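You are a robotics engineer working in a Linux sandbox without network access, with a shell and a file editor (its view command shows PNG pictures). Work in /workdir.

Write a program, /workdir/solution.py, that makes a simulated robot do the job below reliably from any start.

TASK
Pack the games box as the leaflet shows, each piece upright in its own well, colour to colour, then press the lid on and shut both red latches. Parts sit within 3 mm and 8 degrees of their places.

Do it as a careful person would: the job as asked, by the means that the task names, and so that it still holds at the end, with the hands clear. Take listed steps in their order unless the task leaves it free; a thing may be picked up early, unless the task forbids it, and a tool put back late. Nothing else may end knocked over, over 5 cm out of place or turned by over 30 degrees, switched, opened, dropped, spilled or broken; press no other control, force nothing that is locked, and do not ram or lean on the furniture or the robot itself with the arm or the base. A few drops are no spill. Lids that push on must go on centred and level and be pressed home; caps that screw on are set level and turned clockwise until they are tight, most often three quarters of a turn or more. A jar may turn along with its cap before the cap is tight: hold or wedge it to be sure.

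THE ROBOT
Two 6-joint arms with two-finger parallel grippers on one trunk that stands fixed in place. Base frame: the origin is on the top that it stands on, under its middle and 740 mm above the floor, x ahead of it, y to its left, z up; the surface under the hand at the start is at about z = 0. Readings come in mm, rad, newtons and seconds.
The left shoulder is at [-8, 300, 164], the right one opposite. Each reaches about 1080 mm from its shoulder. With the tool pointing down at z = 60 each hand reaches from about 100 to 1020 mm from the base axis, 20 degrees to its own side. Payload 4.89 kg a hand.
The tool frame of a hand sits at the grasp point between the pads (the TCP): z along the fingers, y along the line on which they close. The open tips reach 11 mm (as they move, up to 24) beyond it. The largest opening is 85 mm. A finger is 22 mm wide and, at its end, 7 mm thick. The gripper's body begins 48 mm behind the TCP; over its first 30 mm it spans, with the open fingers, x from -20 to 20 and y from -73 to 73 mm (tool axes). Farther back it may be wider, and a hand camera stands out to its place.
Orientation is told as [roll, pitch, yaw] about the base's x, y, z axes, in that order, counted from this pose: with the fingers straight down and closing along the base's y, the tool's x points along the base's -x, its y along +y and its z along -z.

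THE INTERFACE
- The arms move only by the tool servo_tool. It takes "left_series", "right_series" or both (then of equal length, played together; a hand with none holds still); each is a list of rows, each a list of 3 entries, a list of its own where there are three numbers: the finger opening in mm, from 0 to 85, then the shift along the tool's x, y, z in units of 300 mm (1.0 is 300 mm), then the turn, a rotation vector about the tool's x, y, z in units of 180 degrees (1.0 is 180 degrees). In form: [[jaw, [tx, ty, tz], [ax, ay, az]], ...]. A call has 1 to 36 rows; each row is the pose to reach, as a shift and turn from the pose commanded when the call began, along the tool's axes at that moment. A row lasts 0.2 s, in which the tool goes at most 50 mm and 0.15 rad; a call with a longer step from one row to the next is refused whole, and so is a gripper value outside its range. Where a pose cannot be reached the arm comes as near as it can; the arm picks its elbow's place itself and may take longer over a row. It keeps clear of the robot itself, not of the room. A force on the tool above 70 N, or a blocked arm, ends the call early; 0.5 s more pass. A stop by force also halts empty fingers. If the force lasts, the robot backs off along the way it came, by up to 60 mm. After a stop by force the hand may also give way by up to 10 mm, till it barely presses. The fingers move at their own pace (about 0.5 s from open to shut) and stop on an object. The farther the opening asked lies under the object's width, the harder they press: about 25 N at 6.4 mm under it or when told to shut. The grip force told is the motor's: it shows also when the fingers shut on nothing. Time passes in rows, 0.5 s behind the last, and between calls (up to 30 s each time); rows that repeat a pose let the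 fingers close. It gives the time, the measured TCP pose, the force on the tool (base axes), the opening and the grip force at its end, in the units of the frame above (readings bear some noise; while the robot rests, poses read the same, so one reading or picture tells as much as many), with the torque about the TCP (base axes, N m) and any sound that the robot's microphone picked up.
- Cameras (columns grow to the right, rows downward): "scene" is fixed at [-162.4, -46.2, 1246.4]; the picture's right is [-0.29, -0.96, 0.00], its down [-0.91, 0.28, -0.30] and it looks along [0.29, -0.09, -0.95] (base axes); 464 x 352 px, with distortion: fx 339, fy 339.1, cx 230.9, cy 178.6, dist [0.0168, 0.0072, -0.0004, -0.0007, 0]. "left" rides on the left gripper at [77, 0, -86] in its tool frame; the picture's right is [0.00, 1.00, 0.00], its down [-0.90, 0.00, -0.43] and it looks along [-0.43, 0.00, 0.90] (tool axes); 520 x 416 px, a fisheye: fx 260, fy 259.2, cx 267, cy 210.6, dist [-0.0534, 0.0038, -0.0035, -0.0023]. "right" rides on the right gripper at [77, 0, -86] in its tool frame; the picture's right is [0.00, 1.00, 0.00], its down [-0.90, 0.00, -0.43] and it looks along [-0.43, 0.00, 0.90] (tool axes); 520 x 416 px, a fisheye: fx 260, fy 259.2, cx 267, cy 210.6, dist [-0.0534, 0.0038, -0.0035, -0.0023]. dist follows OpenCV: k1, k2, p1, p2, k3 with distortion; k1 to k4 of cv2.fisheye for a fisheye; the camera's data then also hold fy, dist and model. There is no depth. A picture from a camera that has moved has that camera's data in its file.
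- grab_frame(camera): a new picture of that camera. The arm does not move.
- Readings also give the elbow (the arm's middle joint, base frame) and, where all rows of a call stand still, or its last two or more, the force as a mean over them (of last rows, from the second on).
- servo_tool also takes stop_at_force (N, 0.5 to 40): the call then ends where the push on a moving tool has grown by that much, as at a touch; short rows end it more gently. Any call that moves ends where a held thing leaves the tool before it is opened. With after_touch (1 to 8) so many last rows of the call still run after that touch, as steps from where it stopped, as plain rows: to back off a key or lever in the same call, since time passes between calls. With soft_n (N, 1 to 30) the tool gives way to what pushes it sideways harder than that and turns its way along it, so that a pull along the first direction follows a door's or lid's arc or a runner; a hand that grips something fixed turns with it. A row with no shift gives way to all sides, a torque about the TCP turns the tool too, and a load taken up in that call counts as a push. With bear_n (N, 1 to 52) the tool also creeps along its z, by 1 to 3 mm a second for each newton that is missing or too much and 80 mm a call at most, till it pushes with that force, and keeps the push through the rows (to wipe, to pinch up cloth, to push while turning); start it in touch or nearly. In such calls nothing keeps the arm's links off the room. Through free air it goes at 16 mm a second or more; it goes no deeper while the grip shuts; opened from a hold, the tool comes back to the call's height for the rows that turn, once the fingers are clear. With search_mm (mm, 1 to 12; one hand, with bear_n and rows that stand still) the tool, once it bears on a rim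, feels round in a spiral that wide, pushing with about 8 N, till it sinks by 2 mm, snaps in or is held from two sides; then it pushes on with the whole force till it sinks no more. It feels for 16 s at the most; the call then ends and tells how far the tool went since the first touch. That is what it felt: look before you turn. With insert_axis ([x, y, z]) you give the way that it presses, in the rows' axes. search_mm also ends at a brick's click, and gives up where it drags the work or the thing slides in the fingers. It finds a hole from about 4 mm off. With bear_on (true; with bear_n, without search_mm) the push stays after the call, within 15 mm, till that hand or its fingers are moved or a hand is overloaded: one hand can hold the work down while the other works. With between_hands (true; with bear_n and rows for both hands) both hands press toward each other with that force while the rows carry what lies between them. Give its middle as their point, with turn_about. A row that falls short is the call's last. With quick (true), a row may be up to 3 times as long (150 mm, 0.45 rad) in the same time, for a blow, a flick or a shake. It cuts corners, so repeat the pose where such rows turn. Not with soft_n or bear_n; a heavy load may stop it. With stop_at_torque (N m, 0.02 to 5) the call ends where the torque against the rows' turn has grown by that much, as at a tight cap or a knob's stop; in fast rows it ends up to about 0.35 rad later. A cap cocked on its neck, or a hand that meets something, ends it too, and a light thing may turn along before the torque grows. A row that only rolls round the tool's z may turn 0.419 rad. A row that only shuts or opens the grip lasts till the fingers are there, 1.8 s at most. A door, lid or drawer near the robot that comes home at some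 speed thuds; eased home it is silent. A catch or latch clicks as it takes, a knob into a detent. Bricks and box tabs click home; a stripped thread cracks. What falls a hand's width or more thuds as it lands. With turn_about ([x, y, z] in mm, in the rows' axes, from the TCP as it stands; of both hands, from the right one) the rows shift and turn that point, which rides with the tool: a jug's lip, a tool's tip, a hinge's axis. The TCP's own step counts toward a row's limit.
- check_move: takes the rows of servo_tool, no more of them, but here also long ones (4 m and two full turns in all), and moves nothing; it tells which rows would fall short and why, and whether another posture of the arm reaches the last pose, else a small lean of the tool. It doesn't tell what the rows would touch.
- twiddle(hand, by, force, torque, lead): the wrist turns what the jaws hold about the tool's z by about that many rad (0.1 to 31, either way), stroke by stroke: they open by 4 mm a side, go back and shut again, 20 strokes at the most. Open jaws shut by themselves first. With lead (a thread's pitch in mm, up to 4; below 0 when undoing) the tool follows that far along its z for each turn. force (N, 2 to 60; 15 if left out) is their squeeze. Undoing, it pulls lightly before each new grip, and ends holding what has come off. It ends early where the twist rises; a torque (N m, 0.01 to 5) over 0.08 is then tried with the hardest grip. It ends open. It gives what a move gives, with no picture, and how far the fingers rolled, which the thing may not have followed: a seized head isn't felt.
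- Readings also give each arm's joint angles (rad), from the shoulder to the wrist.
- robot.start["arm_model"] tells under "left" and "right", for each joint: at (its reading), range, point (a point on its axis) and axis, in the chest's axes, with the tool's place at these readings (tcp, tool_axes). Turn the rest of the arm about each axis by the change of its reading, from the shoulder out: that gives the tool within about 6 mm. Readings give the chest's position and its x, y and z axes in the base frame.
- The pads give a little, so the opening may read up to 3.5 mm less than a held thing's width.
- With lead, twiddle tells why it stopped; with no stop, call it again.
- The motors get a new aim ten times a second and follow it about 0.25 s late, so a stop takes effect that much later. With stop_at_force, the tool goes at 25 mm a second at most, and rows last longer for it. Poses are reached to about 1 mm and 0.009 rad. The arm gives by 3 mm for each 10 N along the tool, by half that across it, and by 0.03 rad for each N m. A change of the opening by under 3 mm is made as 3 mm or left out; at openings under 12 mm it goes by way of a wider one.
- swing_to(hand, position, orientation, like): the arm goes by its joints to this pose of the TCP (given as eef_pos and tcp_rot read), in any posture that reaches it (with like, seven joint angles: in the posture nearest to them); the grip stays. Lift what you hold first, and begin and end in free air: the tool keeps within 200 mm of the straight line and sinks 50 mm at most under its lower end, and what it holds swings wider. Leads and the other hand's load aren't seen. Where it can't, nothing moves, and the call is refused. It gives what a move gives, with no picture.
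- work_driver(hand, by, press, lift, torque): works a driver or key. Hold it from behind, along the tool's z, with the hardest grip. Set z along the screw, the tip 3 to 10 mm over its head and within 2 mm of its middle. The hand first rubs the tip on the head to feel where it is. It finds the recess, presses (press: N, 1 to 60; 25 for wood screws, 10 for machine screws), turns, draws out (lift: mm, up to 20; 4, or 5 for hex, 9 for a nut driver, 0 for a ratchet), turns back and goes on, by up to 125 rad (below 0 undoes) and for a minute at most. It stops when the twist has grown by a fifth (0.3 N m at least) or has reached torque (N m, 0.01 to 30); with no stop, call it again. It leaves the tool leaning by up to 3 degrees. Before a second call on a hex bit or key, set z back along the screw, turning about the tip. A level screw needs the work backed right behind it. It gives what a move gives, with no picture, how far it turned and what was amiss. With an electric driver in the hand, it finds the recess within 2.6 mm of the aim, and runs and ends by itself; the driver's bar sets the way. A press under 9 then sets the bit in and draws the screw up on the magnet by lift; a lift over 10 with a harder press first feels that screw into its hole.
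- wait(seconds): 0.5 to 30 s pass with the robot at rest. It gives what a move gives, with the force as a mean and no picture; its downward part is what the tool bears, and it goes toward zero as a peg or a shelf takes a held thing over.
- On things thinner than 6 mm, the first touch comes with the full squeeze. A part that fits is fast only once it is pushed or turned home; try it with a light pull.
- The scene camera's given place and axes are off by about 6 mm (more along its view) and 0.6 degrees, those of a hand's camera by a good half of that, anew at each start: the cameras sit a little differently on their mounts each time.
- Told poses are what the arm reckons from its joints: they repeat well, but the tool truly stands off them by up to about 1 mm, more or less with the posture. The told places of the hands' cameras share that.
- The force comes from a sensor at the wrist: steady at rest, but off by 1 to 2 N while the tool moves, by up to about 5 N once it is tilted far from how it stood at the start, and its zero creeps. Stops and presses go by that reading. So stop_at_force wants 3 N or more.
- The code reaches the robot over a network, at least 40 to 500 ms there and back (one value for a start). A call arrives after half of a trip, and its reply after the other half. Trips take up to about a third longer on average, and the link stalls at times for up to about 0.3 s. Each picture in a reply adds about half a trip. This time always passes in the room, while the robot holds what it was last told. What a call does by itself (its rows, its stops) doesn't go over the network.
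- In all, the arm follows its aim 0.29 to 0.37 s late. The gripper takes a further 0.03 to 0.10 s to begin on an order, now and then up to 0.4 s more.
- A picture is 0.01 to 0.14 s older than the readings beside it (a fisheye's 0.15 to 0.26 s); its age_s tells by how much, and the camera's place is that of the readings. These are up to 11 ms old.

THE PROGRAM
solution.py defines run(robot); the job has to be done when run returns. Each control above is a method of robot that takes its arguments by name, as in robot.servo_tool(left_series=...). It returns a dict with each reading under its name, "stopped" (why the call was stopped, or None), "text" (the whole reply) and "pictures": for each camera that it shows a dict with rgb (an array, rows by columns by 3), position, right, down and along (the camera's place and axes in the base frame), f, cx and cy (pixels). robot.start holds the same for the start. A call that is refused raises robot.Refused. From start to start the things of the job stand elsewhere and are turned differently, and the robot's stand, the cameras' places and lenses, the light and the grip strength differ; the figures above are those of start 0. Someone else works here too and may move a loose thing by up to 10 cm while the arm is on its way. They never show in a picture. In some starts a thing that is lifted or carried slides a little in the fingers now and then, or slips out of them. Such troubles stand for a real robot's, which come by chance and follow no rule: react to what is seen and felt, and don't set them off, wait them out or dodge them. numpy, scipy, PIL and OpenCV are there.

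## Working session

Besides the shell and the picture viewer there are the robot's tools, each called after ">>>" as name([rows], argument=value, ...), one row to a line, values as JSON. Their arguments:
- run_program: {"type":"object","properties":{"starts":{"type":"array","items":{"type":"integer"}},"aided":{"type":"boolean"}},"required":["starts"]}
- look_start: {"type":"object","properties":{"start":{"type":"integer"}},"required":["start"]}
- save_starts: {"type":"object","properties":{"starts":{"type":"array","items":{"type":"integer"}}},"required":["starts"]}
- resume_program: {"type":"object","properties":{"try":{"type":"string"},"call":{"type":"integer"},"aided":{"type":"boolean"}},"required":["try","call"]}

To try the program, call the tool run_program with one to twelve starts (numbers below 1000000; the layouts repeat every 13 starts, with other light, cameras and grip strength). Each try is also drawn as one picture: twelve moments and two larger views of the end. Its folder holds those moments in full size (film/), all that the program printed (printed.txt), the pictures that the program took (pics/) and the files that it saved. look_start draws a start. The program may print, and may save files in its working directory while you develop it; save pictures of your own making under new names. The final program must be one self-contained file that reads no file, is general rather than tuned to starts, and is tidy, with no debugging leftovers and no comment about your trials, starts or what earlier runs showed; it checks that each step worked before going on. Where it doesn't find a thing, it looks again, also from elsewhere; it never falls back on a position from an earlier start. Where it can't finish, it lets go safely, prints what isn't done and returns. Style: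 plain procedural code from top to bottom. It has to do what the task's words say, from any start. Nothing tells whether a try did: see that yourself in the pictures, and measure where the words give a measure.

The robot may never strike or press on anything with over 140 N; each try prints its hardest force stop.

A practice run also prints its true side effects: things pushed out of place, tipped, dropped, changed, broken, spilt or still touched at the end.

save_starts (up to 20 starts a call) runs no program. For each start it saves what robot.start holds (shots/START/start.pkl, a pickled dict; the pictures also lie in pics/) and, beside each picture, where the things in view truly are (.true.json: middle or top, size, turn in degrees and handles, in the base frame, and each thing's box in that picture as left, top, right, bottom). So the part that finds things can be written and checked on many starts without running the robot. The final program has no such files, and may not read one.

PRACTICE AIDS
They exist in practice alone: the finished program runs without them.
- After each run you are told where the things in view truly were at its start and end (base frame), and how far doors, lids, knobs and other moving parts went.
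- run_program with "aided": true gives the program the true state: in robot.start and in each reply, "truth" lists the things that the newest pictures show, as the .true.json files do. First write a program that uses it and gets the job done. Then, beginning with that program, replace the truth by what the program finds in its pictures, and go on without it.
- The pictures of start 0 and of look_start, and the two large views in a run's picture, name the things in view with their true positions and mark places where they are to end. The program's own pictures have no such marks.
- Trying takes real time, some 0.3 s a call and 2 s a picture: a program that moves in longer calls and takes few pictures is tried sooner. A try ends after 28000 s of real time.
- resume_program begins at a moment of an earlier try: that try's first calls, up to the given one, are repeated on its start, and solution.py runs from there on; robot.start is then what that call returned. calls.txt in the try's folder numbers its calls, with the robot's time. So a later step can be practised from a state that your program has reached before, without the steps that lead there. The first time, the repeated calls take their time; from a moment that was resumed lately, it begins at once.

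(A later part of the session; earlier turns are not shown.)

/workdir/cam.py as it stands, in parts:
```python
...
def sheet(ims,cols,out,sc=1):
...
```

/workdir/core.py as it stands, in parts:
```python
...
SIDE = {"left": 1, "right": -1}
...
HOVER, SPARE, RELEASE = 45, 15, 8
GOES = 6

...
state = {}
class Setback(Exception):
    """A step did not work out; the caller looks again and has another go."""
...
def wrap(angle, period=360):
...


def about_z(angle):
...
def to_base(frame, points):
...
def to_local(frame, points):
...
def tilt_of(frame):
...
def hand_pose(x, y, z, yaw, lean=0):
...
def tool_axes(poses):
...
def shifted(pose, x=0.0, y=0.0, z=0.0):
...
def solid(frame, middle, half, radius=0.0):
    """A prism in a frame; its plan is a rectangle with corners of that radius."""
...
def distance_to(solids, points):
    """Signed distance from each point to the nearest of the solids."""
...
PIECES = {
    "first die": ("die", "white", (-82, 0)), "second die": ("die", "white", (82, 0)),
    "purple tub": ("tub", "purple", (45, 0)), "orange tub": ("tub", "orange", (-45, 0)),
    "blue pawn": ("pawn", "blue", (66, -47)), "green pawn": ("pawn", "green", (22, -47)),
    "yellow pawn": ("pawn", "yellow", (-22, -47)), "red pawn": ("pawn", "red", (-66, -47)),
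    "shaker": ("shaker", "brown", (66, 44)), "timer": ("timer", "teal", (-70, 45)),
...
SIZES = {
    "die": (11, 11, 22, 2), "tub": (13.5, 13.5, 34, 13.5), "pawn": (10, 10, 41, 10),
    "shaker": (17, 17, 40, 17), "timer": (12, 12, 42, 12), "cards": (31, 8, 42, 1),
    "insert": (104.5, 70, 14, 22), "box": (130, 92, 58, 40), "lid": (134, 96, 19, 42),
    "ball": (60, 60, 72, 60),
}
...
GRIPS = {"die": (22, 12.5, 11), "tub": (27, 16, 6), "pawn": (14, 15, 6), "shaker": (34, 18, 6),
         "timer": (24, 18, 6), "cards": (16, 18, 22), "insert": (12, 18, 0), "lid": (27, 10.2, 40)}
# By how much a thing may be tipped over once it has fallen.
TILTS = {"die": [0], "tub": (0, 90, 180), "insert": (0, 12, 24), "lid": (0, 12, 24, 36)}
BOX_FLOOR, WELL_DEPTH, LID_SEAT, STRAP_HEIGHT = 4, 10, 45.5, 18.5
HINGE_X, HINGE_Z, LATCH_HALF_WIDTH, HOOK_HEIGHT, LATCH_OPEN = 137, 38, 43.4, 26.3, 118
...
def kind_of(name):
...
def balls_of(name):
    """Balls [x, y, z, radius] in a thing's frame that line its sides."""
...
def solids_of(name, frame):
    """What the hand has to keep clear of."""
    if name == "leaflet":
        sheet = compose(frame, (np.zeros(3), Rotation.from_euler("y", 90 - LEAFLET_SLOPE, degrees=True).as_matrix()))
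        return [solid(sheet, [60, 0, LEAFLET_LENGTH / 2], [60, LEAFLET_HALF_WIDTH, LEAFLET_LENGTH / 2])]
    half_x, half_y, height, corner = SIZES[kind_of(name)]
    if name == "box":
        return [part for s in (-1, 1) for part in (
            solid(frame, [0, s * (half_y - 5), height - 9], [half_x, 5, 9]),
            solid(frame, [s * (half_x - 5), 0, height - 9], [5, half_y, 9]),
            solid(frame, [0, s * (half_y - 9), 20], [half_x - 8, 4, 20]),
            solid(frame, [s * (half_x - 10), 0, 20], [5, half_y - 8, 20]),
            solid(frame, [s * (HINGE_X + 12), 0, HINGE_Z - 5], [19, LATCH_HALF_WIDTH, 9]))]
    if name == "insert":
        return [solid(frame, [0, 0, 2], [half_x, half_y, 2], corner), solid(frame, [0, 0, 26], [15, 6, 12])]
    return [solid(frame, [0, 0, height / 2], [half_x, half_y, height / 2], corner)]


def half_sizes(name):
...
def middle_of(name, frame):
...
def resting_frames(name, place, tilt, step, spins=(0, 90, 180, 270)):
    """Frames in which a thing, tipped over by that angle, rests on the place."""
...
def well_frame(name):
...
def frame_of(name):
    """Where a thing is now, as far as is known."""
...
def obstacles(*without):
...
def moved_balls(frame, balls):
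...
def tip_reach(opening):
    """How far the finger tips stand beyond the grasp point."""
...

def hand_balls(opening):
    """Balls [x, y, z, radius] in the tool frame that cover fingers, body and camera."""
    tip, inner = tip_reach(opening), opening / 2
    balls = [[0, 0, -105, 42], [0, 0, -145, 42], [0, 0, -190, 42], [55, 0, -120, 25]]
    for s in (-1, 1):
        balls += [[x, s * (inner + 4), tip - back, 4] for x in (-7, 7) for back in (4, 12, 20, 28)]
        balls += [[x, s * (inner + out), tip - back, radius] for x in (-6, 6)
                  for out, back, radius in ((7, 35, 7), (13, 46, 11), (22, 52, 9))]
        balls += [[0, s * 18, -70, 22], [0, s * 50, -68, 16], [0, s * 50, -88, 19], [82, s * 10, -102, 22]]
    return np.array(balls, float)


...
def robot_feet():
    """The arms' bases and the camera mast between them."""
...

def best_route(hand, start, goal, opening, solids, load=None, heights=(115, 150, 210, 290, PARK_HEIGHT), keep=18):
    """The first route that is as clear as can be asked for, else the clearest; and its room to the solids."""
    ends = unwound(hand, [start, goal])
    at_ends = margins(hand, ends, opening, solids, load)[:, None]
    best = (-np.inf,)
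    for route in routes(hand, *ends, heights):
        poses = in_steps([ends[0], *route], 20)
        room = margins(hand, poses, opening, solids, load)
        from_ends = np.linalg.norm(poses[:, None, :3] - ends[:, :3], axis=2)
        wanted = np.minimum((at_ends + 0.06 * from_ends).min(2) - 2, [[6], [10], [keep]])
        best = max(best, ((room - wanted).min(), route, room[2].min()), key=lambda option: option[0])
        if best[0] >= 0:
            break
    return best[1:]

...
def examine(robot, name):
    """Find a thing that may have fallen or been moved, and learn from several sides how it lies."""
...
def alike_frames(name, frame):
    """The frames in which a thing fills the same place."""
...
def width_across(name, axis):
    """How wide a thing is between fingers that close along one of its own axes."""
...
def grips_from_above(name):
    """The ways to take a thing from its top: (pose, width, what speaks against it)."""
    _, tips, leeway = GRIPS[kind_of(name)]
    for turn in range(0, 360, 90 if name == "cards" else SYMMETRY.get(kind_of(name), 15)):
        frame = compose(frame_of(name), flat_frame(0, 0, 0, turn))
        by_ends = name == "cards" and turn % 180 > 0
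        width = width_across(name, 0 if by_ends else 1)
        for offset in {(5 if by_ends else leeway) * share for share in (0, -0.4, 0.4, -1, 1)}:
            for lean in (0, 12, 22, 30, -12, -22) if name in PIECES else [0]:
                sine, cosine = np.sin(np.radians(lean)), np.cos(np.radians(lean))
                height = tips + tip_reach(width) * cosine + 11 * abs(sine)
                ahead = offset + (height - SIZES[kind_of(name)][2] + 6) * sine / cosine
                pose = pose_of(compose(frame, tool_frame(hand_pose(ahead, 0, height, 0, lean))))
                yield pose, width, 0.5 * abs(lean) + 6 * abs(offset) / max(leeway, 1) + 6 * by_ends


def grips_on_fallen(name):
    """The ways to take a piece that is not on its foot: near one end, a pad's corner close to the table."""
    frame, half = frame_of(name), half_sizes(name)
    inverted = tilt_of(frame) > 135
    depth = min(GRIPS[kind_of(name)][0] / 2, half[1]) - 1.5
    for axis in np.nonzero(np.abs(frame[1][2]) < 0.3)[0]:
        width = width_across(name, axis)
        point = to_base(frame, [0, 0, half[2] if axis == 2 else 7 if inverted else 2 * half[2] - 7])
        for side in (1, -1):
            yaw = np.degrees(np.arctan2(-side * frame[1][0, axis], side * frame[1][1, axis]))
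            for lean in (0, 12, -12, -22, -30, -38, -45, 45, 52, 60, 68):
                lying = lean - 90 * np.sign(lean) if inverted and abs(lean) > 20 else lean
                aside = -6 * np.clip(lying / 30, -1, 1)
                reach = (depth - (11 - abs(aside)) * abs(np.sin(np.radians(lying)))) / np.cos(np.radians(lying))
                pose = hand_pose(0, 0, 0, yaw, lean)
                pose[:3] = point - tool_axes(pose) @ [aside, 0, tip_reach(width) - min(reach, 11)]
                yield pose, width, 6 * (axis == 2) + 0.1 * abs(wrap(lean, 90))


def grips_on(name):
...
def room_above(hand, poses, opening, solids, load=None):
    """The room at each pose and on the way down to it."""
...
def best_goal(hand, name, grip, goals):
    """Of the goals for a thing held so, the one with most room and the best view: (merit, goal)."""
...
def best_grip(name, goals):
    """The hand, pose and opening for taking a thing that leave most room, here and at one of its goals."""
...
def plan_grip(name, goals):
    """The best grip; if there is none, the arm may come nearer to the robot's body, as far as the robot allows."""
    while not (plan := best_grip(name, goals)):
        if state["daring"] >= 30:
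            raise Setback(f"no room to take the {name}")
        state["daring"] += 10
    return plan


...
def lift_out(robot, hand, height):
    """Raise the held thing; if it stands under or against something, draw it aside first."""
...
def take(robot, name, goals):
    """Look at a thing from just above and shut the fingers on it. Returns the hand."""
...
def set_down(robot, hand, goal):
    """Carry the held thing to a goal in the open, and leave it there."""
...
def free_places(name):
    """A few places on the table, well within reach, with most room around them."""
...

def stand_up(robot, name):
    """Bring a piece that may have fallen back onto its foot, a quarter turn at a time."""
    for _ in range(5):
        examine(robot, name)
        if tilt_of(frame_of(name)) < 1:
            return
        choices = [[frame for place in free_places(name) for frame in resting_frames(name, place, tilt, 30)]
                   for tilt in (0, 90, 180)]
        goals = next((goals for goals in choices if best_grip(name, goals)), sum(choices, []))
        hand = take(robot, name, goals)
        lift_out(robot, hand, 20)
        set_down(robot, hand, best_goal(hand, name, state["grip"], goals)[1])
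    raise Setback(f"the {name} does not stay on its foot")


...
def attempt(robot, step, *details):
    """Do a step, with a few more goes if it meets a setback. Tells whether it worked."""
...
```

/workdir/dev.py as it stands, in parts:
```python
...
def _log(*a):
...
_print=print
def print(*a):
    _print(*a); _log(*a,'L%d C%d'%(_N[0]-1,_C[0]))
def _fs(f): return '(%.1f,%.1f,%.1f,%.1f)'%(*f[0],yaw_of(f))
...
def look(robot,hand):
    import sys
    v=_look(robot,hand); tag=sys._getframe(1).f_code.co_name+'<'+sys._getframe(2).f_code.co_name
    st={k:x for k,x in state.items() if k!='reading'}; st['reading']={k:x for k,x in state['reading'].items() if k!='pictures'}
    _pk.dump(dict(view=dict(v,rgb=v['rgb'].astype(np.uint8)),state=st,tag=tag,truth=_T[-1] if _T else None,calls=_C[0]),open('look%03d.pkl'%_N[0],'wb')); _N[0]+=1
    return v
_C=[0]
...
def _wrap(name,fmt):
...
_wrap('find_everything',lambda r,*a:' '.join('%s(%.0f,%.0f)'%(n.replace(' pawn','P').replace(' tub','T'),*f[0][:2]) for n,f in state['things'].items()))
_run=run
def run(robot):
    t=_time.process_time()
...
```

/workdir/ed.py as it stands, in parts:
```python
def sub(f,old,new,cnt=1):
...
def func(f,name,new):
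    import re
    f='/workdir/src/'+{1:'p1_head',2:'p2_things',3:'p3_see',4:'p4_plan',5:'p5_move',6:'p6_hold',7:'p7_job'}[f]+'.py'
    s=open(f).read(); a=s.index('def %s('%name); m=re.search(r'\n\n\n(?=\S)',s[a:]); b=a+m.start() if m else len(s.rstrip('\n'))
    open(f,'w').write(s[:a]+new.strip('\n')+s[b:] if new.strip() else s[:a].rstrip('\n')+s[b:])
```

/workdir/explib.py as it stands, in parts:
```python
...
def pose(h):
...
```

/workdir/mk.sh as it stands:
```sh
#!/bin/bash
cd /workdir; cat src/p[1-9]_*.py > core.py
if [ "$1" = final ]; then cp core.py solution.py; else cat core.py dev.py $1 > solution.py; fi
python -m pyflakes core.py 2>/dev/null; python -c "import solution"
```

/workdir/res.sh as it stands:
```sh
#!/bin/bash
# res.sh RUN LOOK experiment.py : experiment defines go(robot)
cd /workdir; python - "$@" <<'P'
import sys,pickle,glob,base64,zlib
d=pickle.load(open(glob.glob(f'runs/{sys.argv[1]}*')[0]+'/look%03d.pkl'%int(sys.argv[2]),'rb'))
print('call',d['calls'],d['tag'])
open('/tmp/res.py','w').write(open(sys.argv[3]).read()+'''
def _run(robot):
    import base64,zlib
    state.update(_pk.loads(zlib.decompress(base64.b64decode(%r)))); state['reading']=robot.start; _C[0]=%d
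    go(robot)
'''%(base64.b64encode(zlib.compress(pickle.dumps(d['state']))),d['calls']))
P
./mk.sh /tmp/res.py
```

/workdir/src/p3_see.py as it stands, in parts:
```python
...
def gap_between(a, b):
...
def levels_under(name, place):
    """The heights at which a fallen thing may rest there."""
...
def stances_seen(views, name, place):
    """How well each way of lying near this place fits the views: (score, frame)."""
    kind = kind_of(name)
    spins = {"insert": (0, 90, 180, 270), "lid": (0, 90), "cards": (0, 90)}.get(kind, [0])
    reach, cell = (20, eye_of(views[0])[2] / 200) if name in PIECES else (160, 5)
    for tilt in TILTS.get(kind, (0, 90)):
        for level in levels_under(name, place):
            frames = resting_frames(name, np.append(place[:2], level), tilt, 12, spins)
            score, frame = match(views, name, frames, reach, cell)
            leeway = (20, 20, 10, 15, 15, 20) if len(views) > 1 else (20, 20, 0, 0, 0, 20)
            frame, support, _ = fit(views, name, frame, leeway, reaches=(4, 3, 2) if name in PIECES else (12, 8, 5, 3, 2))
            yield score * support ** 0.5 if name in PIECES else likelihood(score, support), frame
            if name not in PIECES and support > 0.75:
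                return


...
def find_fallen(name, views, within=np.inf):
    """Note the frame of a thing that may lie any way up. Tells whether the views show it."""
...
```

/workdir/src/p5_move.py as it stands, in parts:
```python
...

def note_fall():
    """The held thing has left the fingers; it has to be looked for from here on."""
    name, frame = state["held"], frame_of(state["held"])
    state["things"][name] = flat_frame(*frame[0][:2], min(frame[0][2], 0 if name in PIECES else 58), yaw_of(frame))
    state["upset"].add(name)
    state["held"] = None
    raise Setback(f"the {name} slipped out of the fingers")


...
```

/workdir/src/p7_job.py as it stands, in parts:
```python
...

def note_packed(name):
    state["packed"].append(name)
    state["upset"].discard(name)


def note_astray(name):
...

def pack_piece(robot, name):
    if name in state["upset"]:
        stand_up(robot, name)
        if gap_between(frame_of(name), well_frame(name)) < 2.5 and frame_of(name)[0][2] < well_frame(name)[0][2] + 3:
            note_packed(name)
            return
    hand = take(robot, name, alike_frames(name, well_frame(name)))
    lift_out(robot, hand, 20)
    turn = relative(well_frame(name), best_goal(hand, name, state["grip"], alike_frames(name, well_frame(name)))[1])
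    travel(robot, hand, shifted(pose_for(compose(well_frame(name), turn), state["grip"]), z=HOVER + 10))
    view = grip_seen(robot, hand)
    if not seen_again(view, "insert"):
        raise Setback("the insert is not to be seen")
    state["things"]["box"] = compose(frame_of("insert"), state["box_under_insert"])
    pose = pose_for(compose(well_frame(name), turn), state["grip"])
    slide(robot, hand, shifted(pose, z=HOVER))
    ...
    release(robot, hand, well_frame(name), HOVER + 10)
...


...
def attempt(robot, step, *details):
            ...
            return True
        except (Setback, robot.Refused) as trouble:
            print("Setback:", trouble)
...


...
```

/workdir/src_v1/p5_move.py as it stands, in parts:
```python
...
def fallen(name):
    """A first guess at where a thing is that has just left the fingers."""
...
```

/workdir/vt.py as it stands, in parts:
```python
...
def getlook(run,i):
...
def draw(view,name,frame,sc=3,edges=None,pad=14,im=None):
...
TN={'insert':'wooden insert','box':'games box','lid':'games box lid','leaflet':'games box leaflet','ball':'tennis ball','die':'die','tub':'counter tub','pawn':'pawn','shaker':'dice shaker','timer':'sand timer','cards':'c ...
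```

View /workdir/v/a.png

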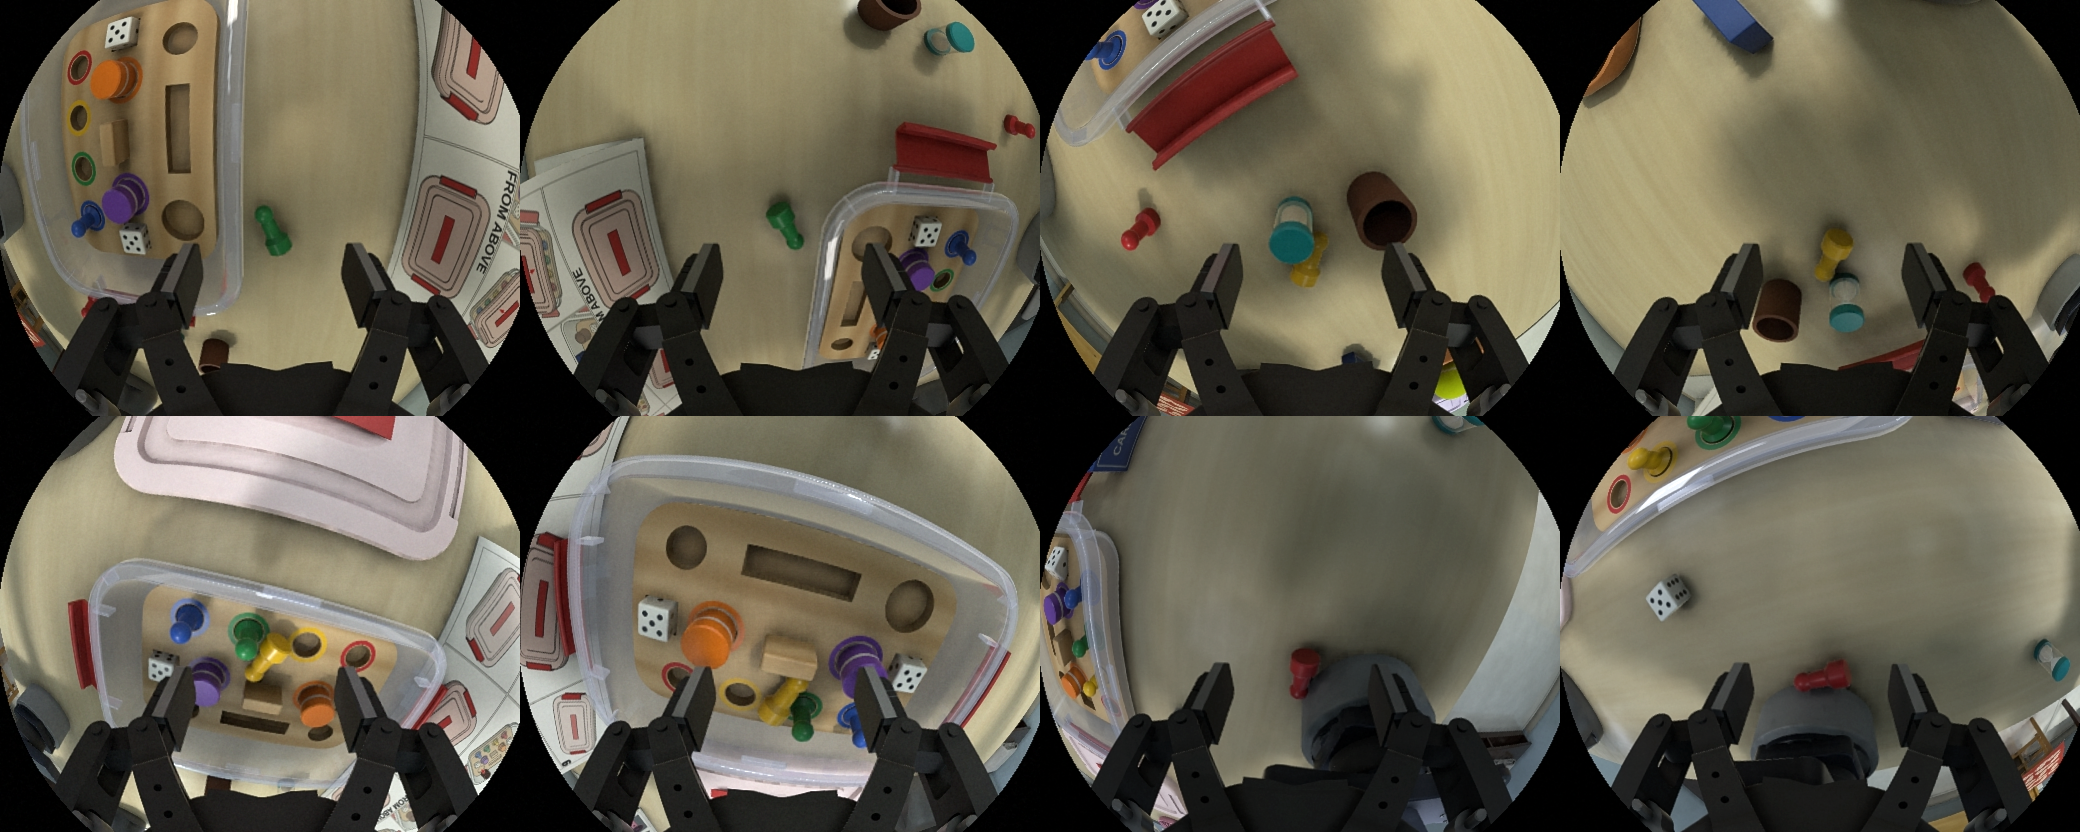

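```bash
cd /workdir && for r in runs/0[0-3]*; do if [ -f $r/log.txt ] && ! grep -q INJECT $r/log.txt; then n=$(grep -c " take " $r/log.txt); s=$(grep "slipped\|no longer held" $r/log.txt | sed 's/Setback: the //; s/slipped out of the fingers//' | tr '\n' ';' | tr -s ' '); [ $n -gt 8 ] && echo "$r takes $n: $s"; fi; done; cat runs/035_start31/log.txt | grep -B3 -A6 "slipped" | cut -c1-200 | head -60
```

```text
runs/025_start13 takes 13: 
runs/025_start16 takes 13: 
runs/025_start18 takes 13: 
runs/025_start19 takes 13: 
runs/025_start20 takes 17:  643 lid is no longer held properly L56 C348;
runs/029_start28 takes 14:  666 lid L51 C445;
runs/029_start29 takes 13: 
runs/029_start30 takes 13: 
runs/029_start32 takes 13: 
runs/029_start33 takes 13:  653 lid L52 C447;
runs/029_start35 takes 13: 
runs/029_start36 takes 16:  713 lid L52 C428; 751 lid L55 C454;
runs/029_start38 takes 13: 
runs/035_start26 takes 14:  705 lid L54 C446;
runs/035_start27 takes 15: 
runs/035_start31 takes 14:  250 first die L22 C141;
runs/035_start32 takes 13: 
runs/035_start33 takes 15:  675 lid L55 C450;
runs/035_start34 takes 19: 
runs/035_start36 takes 14:  531 shaker L38 C322;
runs/035_start37 takes 14:  200 second die L17 C116;
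  222 examine first die [76.  17.6 11.2] tilt 93 L21 C125
  237 take first die right [ 76.7  17.9  28.7 224.5 -11.9  -0.2] w22.0 dx2.7 L22 C134
  247       stopped stopped in row 13 (right hand): the held thing left the tool; the commanded pose is now the measured one call 141
  250 Setback: the first die slipped out of the fingers L22 C141
  257 search first die (150.8,-65.2,0.0,168.5) L23
  285 examine first die [151.  -64.8  11. ] tilt 0 L27 C163
  307 take first die right [151.9 -65.2  37.4 168.7  -0.1   0.1] w22.0 dx-0.8 L28 C176
  324 lower 2.9 at [264.5 241.4  45.4  88.4   0.    0. ] miss [0.2 0. ] L29
  326       search: ['the right tool went since the first touch: [0.1, 1.1, 0.0]']
  363 take second die right [ 362.3 -180.    36.5  127.3   -0.1    0.3] w22.0 dx0.2 L31 C204
```

```bash
cd /workdir && cp -r src src_v2 && python - <<'E'
from ed import *
sub(2,'''    return [solid(frame, [0, 0, height / 2], [half_x, half_y, height / 2], corner)]
''','''    if kind_of(name) == "pawn":
        return [solid(frame, [0, 0, 7], [half_x, half_y, 7], corner), solid(frame, [0, 0, 27], [7.5, 7.5, 14], 7.5)]
    return [solid(frame, [0, 0, height / 2], [half_x, half_y, height / 2], corner)]
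''')
sub(2,'''# By how much a thing may be tipped over once it has fallen.
TILTS = {"die": [0], "tub": (0, 90, 180), "insert": (0, 12, 24), "lid": (0, 12, 24, 36)}
''','''# By how much a fallen thing may be tipped over, and a piece also when it is propped up in the box.
TILTS = {"die": (0,), "tub": (0, 90, 180), "insert": (0, 12, 24), "lid": (0, 12, 24, 36)}
PROPPED_TILTS = {"die": (22, 45), "pawn": (30, 60, 120, 150), "tub": (30, 60, 120, 150)}
''')
sub(3,'''    for tilt in TILTS.get(kind, (0, 90)):
        for level in levels_under(name, place):
''','''    levels = levels_under(name, place)
    propped = PROPPED_TILTS.get(kind, (30, 60)) if name in PIECES and min(levels) > 0 and len(views) > 1 else ()
    for tilt in TILTS.get(kind, (0, 90)) + propped:
        for level in levels:
''')
sub(4,'heights=(115, 150, 210','heights=(115, 130, 150, 210')
sub(6,'''                pose[:3] = point - tool_axes(pose) @ [aside, 0, tip_reach(width) - min(reach, 11)]
''','''                pose[:3] = point - tool_axes(pose) @ [aside, 0, tip_reach(width) - min(reach, 11)]
                pose[2] = max(pose[2], floor + 1 + tip_drop(width, lean))
''')
sub(6,'''    inverted = tilt_of(frame) > 135
''','''    inverted, floor = tilt_of(frame) > 135, max(levels_under(name, middle_of(name, frame)))
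''')
sub(6,'''                sine, cosine = np.sin(np.radians(lean)), np.cos(np.radians(lean))
                height = tips + tip_reach(width) * cosine + 11 * abs(sine)
                ahead = offset + (height - SIZES[kind_of(name)][2] + 6) * sine / cosine
''','''                height = tips + tip_drop(width, lean)
                ahead = offset + (height - SIZES[kind_of(name)][2] + 6) * np.tan(np.radians(lean))
''')
sub(4,'''def hand_balls(''','''def tip_drop(opening, lean):
    """How far the lowest corner of a leaning hand's finger tips lies under the grasp point."""
    return tip_reach(opening) * np.cos(np.radians(lean)) + 11 * abs(np.sin(np.radians(lean)))


def hand_balls(''')
func(6,'stand_up','''
def push_free(robot, name):
    """With shut fingers, push a piece that they cannot get round to where it has more room."""
    frame, solids = frame_of(name), obstacles(name)
    middle, balls = middle_of(name, frame), moved_balls(frame, balls_of(name))
    floor, options = max(levels_under(name, middle)), []
    for angle in range(0, 360, 30):
        way = about_z(angle)[:, 0]
        path = balls[:, :3] + np.arange(0, 41, 10)[:, None, None] * way
        room = (distance_to(solids + robot_feet(), path) - balls[:, 3]).min(1)
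        behind = middle - way * (((middle - balls[:, :3]) @ way + balls[:, 3]).max() + 14)
        starts = np.array([hand_pose(*behind[:2], floor + 3 + tip_drop(0, lean), angle + turn, lean)
                           for turn in range(0, 360, 90) for lean in (0, 25, 50, -25)])
        starts[:, :2] -= tip_reach(0) * tool_axes(starts)[:, :2, 2]
        for hand in SIDE:
            hand_room = room_above(hand, starts, 0, obstacles())
            for step in range(1, len(room)):
                ends = shifted(starts, *way * (10 * step + 5))
                hand_room = np.minimum(hand_room, room_above(hand, ends, 0, solids))
                if room[:step + 1].min() > min(room[0], 0) - 2 and hand_room.max() > 1:
                    best = np.argmax(np.minimum(hand_room, 6) - 0.01 * np.abs(starts[:, 4]))
                    options.append((room[step] + step + (hand == state["hand"]), hand, starts[best], ends[best]))
    if not options:
        raise Setback(f"no room to take or push the {name}")
    _, hand, start, end = max(options, key=lambda option: option[0])
    bring_in(robot, hand)
    travel(robot, hand, shifted(start, z=HOVER), opening=0)
    if not slide(robot, hand, start, step=5, stop_at_force=4):
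        slide(robot, hand, end, step=4, stop_at_force=4)
    rise(robot, hand, HOVER)


def stand_up(robot, name):
    """Bring a piece that may have fallen back onto its foot, a quarter turn at a time."""
    for _ in range(6):
        examine(robot, name)
        if tilt_of(frame_of(name)) < 1 and best_grip(name, alike_frames(name, well_frame(name))):
            return
        choices = [[frame for place in free_places(name) for frame in resting_frames(name, place, tilt, 30)]
                   for tilt in (0, 90, 180)]
        goals = next((goals for goals in choices if goals and best_grip(name, goals)), None)
        if goals is None:
            push_free(robot, name)
            continue
        hand = take(robot, name, goals)
        lift_out(robot, hand, 20)
        set_down(robot, hand, best_goal(hand, name, state["grip"], goals)[1])
    raise Setback(f"the {name} does not stay on its foot")
''')
E
cat > t40.py <<'E'
from vt import *
class Stop(Exception): pass
def bring_in(r,h): print('   hand',h)
def travel(r,h,g,**k): print('   start',g)
def slide(r,h,g,**k): print('   slide',g)
def rise(*a): pass
def dbg(run,i,name):
    V=[getlook(run,k) for k in range(i-3,i+1)]
    t=time.time()
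    print(run,i,name,find_fallen(name,V,45),middle_of(name,frame_of(name)),round(tilt_of(frame_of(name))),frame_of(name)[1][2],round(time.time()-t,1))
    T=[t for v in V[-1:] for t in v['truth'] if t['name']==TN[kind_of(name)]]
    if T:
        t=min(T,key=lambda t:np.linalg.norm(np.array(t['centre'])-middle_of(name,frame_of(name)))); print('   true',t['centre'],t['tilt'],t['yaw'])
    state['daring']=0
    for tilt in (0,90,180):
        goals=[frame for place in free_places(name) for frame in resting_frames(name, place, tilt, 30)]
        g=best_grip(name,goals)
        if g: print('  ',tilt,g); break
    else:
        t=time.time()
        try: push_free(None,name)
        except Setback as e: print(e)
        print('   t',round(time.time()-t,1))
    return V
ims=[]
for a in sys.argv[1:]:
    run,i,name=a.split(':'); V=dbg(run,int(i),name); ims+= [cv2.resize(draw(v,name,frame_of(name),sc=4,pad=22),(260,260)) for v in V]
sheet(ims,8,'v/a.png')
E
python t40.py 040_start29:56:"green pawn" 040_start29:82:"yellow pawn" 040_start32:59:"yellow pawn" 040_start36:110:"red pawn" 040_start36:19:"first die" 040_start36:170:"first die" 040_start36:148:cards 040_start32:123:cards
```

```text
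040_start29 56 green pawn True [359.45 -34.12   9.32] 96 [-0.99  0.   -0.11] 2.8
   true [359.0, -34.0, 9.0] 96 24.0Traceback (most recent call last):
  File "/workdir/t40.py", line 27, in <module>
    run,i,name=a.split(':'); V=dbg(run,int(i),name); ims+= [cv2.resize(draw(v,name,frame_of(name),sc=4,pad=22),(260,260)) for v in V]
                               ~~~^^^^^^^^^^^^^^^^^
  File "/workdir/t40.py", line 21, in dbg
    try: push_free(None,name)
         ~~~~~~~~~^^^^^^^^^^^
  File "<string>", line 1425, in push_free
  File "<string>", line 1007, in travel
  File "<string>", line 961, in play
AttributeError: 'NoneType' object has no attribute 'check_move'
```

```bash
cd /workdir && sed -i 's/^def dbg(/import vt; vt.bring_in,vt.travel,vt.slide,vt.rise=bring_in,travel,slide,rise\ndef dbg(/' t40.py && python t40.py 040_start29:56:"green pawn" 040_start29:82:"yellow pawn" 040_start32:59:"yellow pawn" 040_start36:110:"red pawn" 040_start36:19:"first die" 040_start36:170:"first die" 040_start36:148:cards 040_start32:123:cards
```

```text
040_start29 56 green pawn True [359.45 -34.12   9.32] 96 [-0.99  0.   -0.11] 2.4
   true [359.0, -34.0, 9.0] 96 24.0
   hand right
   start [369.75  -0.68  74.76 540.   -25.     0.  ]
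   slide [369.75  -0.68  29.76 540.   -25.     0.  ]
   slide [369.75 -45.68  29.76 540.   -25.     0.  ]
   t 1.9
040_start29 82 yellow pawn True [ 236.42 -226.78    9.2 ] 97 [-0.99  0.   -0.12] 2.8
   true [237.0, -227.0, 9.0] 96 127.0
   hand left
   start [ 268.3  -245.46   72.11  270.     50.      0.  ]
   slide [ 268.3  -245.46   27.11  270.     50.      0.  ]
   slide [ 223.3  -245.46   27.11  270.     50.      0.  ]
   t 1.9
040_start32 59 yellow pawn True [296.65 213.61  27.08] 96 [-0.99  0.   -0.11] 35.8
   true [297.0, 213.0, 26.0] 96 159.0
no room to take or push the yellow pawn
   t 2.2
040_start36 110 red pawn True [ 57.76 -21.77   9.2 ] 96 [-0.99 -0.   -0.1 ] 2.9
   true [57.0, -21.0, 9.0] 96 178.0
   hand right
   start [ 50.46 -55.05  74.76 150.   -25.     0.  ]
   slide [ 50.46 -55.05  29.76 150.   -25.     0.  ]
   slide [ 57.96 -42.06  29.76 150.   -25.     0.  ]
   t 2.2
040_start36 19 first die True [283.98 -66.76  22.98] 130 [-0.74  0.17 -0.65] 6.9
   true [285.0, -66.0, 26.0] 51 2.0
   90 ('right', array([285.19, -69.55,  43.37, 105.03,   0.  ,   0.  ]), np.float64(37.0))
040_start36 170 first die True [286.66 -69.59  22.2 ] 43 [-0.69  0.01  0.73] 5.3
   true [286.0, -69.0, 22.0] 45 0.0
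no room to take or push the first die
   t 2.0
040_start36 148 cards True [251.37 -62.4   38.97] 38 [-0.    0.62  0.78] 51.2
   true [251.0, -61.0, 39.0] 38 54.0
   0 ('right', array([244.31, -57.37,  62.06, 144.47,   0.  ,   0.  ]), np.float64(77.0))
040_start32 123 cards True [306.04 125.29  31.98] 53 [0.14 0.79 0.6 ] 51.5
   true [306.0, 125.0, 32.0] 53 178.0
   0 ('right', array([304.57, 114.72,  54.37,  88.35,  12.  ,   0.  ]), np.float64(77.0))
```

View /workdir/v/a.png

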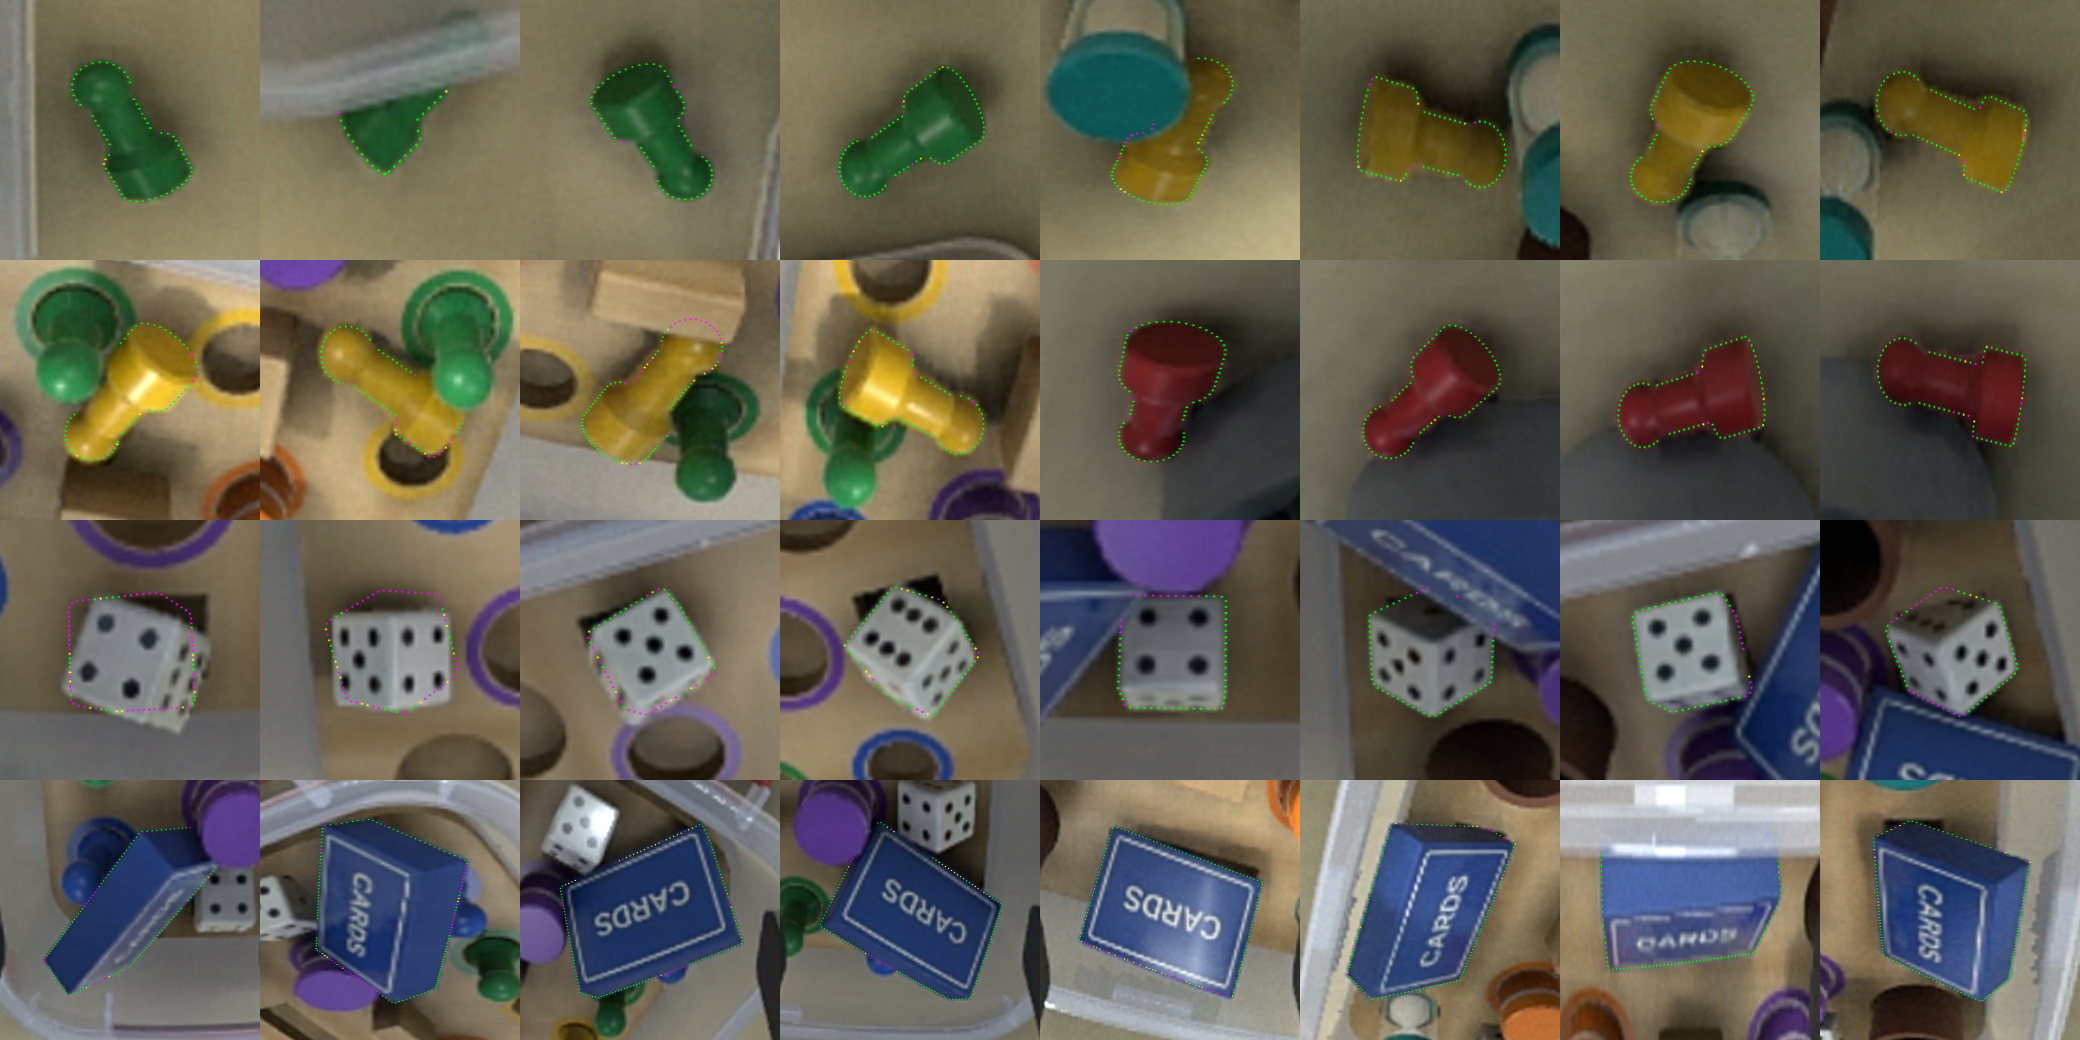

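```bash
cd /workdir && python - <<'E'
from ed import *
func(6,'stand_up','''
def open_goals(name):
    """The places in the open, as nearly upright as can be, to which one grip can bring a piece."""
    places = free_places(name)
    for daring in sorted({state["daring"], DARING}):
        state["daring"] = daring
        for tilt in (0, 90, 180) if places else ():
            goals = [frame for place in places for frame in resting_frames(name, place, tilt, 30)]
            if best_grip(name, goals):
                return goals
    return []


def in_the_way(name):
    """A standing piece that alone keeps the fingers from this one, and can itself be taken."""
    for other in PIECES:
        if other not in (name, *state["upset"]) and gap_between(frame_of(other), frame_of(name)) < 70 and open_goals(other):
            frame = state["things"].pop(other)
            freed = open_goals(name)
            state["things"][other] = frame
            if freed:
                return other
    return None


def set_aside(robot, name):
    if name in state["packed"]:
        note_astray(name)
    goals = open_goals(name)
    hand = take(robot, name, goals)
    lift_out(robot, hand, 20)
    set_down(robot, hand, best_goal(hand, name, state["grip"], goals)[1])


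def is_home(name):
    offset = to_local(well_frame(name), frame_of(name)[0])
    return np.hypot(*offset[:2]) < 2.5 and offset[2] < 3


def stand_up(robot, name):
    """Bring a piece that may have fallen back onto its foot, in a place from which it can be packed."""
    for _ in range(6):
        examine(robot, name)
        roomy = distance_to(obstacles(name) + robot_feet(), middle_of(name, frame_of(name))) > 45
        if tilt_of(frame_of(name)) < 1 and (roomy or is_home(name) or best_grip(name, alike_frames(name, well_frame(name)))):
            return
        movable = name if open_goals(name) else in_the_way(name)
        if movable:
            set_aside(robot, movable)
        else:
            push_free(robot, name)
    raise Setback(f"the {name} does not stay on its foot")
''')
sub(7,'''        if gap_between(frame_of(name), well_frame(name)) < 2.5 and frame_of(name)[0][2] < well_frame(name)[0][2] + 3:
''','''        if is_home(name):
''')
sub(6,'''        if state["daring"] >= 30:
            raise''','''        if state["daring"] >= DARING:
            state["upset"].add(name)
            raise''')
sub(1,'GOES = 6','DARING, GOES = 30, 6')
s=open('src/p7_job.py').read()
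a=s.index('def note_packed'); b=s.index('def pack_piece(')
blk=s[a:b]; open('src/p7_job.py','w').write(s[:a]+s[b:])
sub(5,'def note_fall():',blk+'def note_fall():')
sub(3,'reaches=(4, 3, 2) if name in PIECES else','reaches=(7, 5, 3, 2) if propped else (4, 3, 2) if name in PIECES else')
sub(7,'except (Setback, robot.Refused) as trouble:','except Exception as trouble:')
s=open('dev.py').read()
s=s.replace("    _print(*a); _log(*a,","    import sys\n    if sys.exc_info()[1] is not None and not isinstance(sys.exc_info()[1],Setback): _print(_tb.format_exc()[-700:])\n    _print(*a); _log(*a,")
s=s.replace("_run=run\n","_wrap('push_free',lambda r,robot,n:'%s C%d'%(n,_C[0]))\n_wrap('in_the_way',lambda r,n:'%s: %s'%(n,r))\n_run=run\n")
open('dev.py','w').write(s)
s=open('t40.py').read()
s=s.replace("        try: push_free","        print('   in the way',in_the_way(name))\n        try: push_free")
open('t40.py','w').write(s)
E
python t40.py  040_start29:82:"yellow pawn" 040_start32:59:"yellow pawn" 040_start36:19:"first die" 040_start36:25:"first die" 040_start36:46:"first die" 040_start36:170:"first die" 040_start36:177:"first die" 040_start32:88:shaker
```

```text
040_start29 82 yellow pawn True [ 236.42 -226.78    9.2 ] 97 [-0.99  0.   -0.12] 2.9
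   true [237.0, -227.0, 9.0] 96 127.0
   in the way timer
   hand left
   start [ 268.3  -245.46   72.11  270.     50.      0.  ]
   slide [ 268.3  -245.46   27.11  270.     50.      0.  ]
   slide [ 223.3  -245.46   27.11  270.     50.      0.  ]
   t 4.5
040_start32 59 yellow pawn True [296.66 213.63  27.09] 96 [-0.99  0.   -0.11] 41.1
   true [297.0, 213.0, 26.0] 96 159.0
   in the way None
no room to take or push the yellow pawn
   t 13.6
040_start36 19 first die True [285.37 -67.13  25.21] 52 [ 0.62 -0.48  0.62] 6.4
   true [285.0, -66.0, 26.0] 51 2.0
   in the way None
   hand right
   start [258.37 -67.13  90.39  90.     0.     0.  ]
   slide [258.37 -67.13  45.39  90.     0.     0.  ]
   slide [303.37 -67.13  45.39  90.     0.     0.  ]
   t 1.9
040_start36 25 first die True [285.37 -67.18  25.43] 52 [ 0.62 -0.48  0.62] 6.3
   true [285.0, -66.0, 26.0] 51 2.0
   in the way None
   hand right
   start [258.37 -67.18  90.39  90.     0.     0.  ]
   slide [258.37 -67.18  45.39  90.     0.     0.  ]
   slide [303.37 -67.18  45.39  90.     0.     0.  ]
   t 1.9
040_start36 46 first die True [284.95 -67.29  26.07] 48 [-0.58  0.47  0.66] 5.7
   true [285.0, -66.0, 26.0] 51 2.0
   in the way None
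   hand left
   start [257.95 -67.29  90.39  90.     0.     0.  ]
   slide [257.95 -67.29  45.39  90.     0.     0.  ]
   slide [302.95 -67.29  45.39  90.     0.     0.  ]
   t 1.9
040_start36 170 first die True [286.66 -69.59  22.2 ] 43 [-0.69  0.01  0.73] 5.7
   true [286.0, -69.0, 22.0] 45 0.0
   in the way None
no room to take or push the first die
   t 10.1
040_start36 177 first die True [286.96 -69.61  21.99] 43 [-0.69  0.02  0.73] 6.6
   true [286.0, -69.0, 22.0] 45 0.0
   in the way None
no room to take or push the first die
   t 9.9
040_start32 88 shaker False [276.59   3.96  20.  ] 0 [0. 0. 1.] 0.5
   true [222.0, 43.0, 20.0] 0 -36.0
   0 ('right', array([ 276.59,    3.96,   41.46, -179.37,    0.  ,    0.  ]), np.float64(49.0))
```

```bash
cd /workdir && python - <<'E'
from ed import *
func(6,'grips_on_fallen','''
def grips_on_fallen(name):
    """The ways to take a piece that is not on its foot: near one end, a pad's corner close to the table."""
    frame, half = frame_of(name), half_sizes(name)
    inverted, floor = tilt_of(frame) > 135, max(levels_under(name, middle_of(name, frame)))
    depth = min(GRIPS[kind_of(name)][0] / 2, half[1]) - 1.5
    for axis, side, inset in product(np.nonzero(np.abs(frame[1][2]) < 0.3)[0], (1, -1), (7, 14)):
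        width = width_across(name, axis)
        point = to_base(frame, [0, 0, half[2] if axis == 2 else inset if inverted else 2 * half[2] - inset])
        yaw = np.degrees(np.arctan2(-side * frame[1][0, axis], side * frame[1][1, axis]))
        for lean in (0, 12, -12, -22, -30, -38, -45, 45, 52, 60, 68) if inset == 7 else (0, 12, -12):
            lying = lean - 90 * np.sign(lean) if inverted and abs(lean) > 20 else lean
            aside = -6 * np.clip(lying / 30, -1, 1)
            reach = (depth - (11 - abs(aside)) * abs(np.sin(np.radians(lying)))) / np.cos(np.radians(lying))
            pose = hand_pose(0, 0, 0, yaw, lean)
            pose[:3] = point - tool_axes(pose) @ [aside, 0, tip_reach(width) - min(reach, 11)]
            pose[2] = max(pose[2], floor + 1 + tip_drop(width, lean))
            yield pose, width, 6 * (axis == 2) + 0.1 * abs(wrap(lean, 90)) + 0.5 * (inset - 7)
''')
sub(1,'import re\n','import re\nfrom itertools import product\n')
E
python t40.py  040_start29:56:"green pawn" 040_start32:59:"yellow pawn" 
cat > e30.py <<'E'
def go(robot):
    state['daring']=0
    print(attempt(robot,pack_piece,_NAME))
E
(cat inj.py | sed 's/_P=0.55/_P=0/'; cat e30.py; echo "_NAME='green pawn'") > /tmp/x.py; ./res.sh 040_start29 56 /tmp/x.py
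```

```text
040_start29 56 green pawn True [359.45 -34.12   9.32] 96 [-0.99  0.   -0.11] 2.5
   true [359.0, -34.0, 9.0] 96 24.0
   in the way None
   hand right
   start [369.75  -0.68  74.76 540.   -25.     0.  ]
   slide [369.75  -0.68  29.76 540.   -25.     0.  ]
   slide [369.75 -45.68  29.76 540.   -25.     0.  ]
   t 2.0
040_start32 59 yellow pawn True [296.66 213.63  27.09] 96 [-0.99  0.   -0.11] 37.1
   true [297.0, 213.0, 26.0] 96 159.0
   in the way green pawn
no room to take or push the yellow pawn
   t 14.4
call 407 examine<g
```

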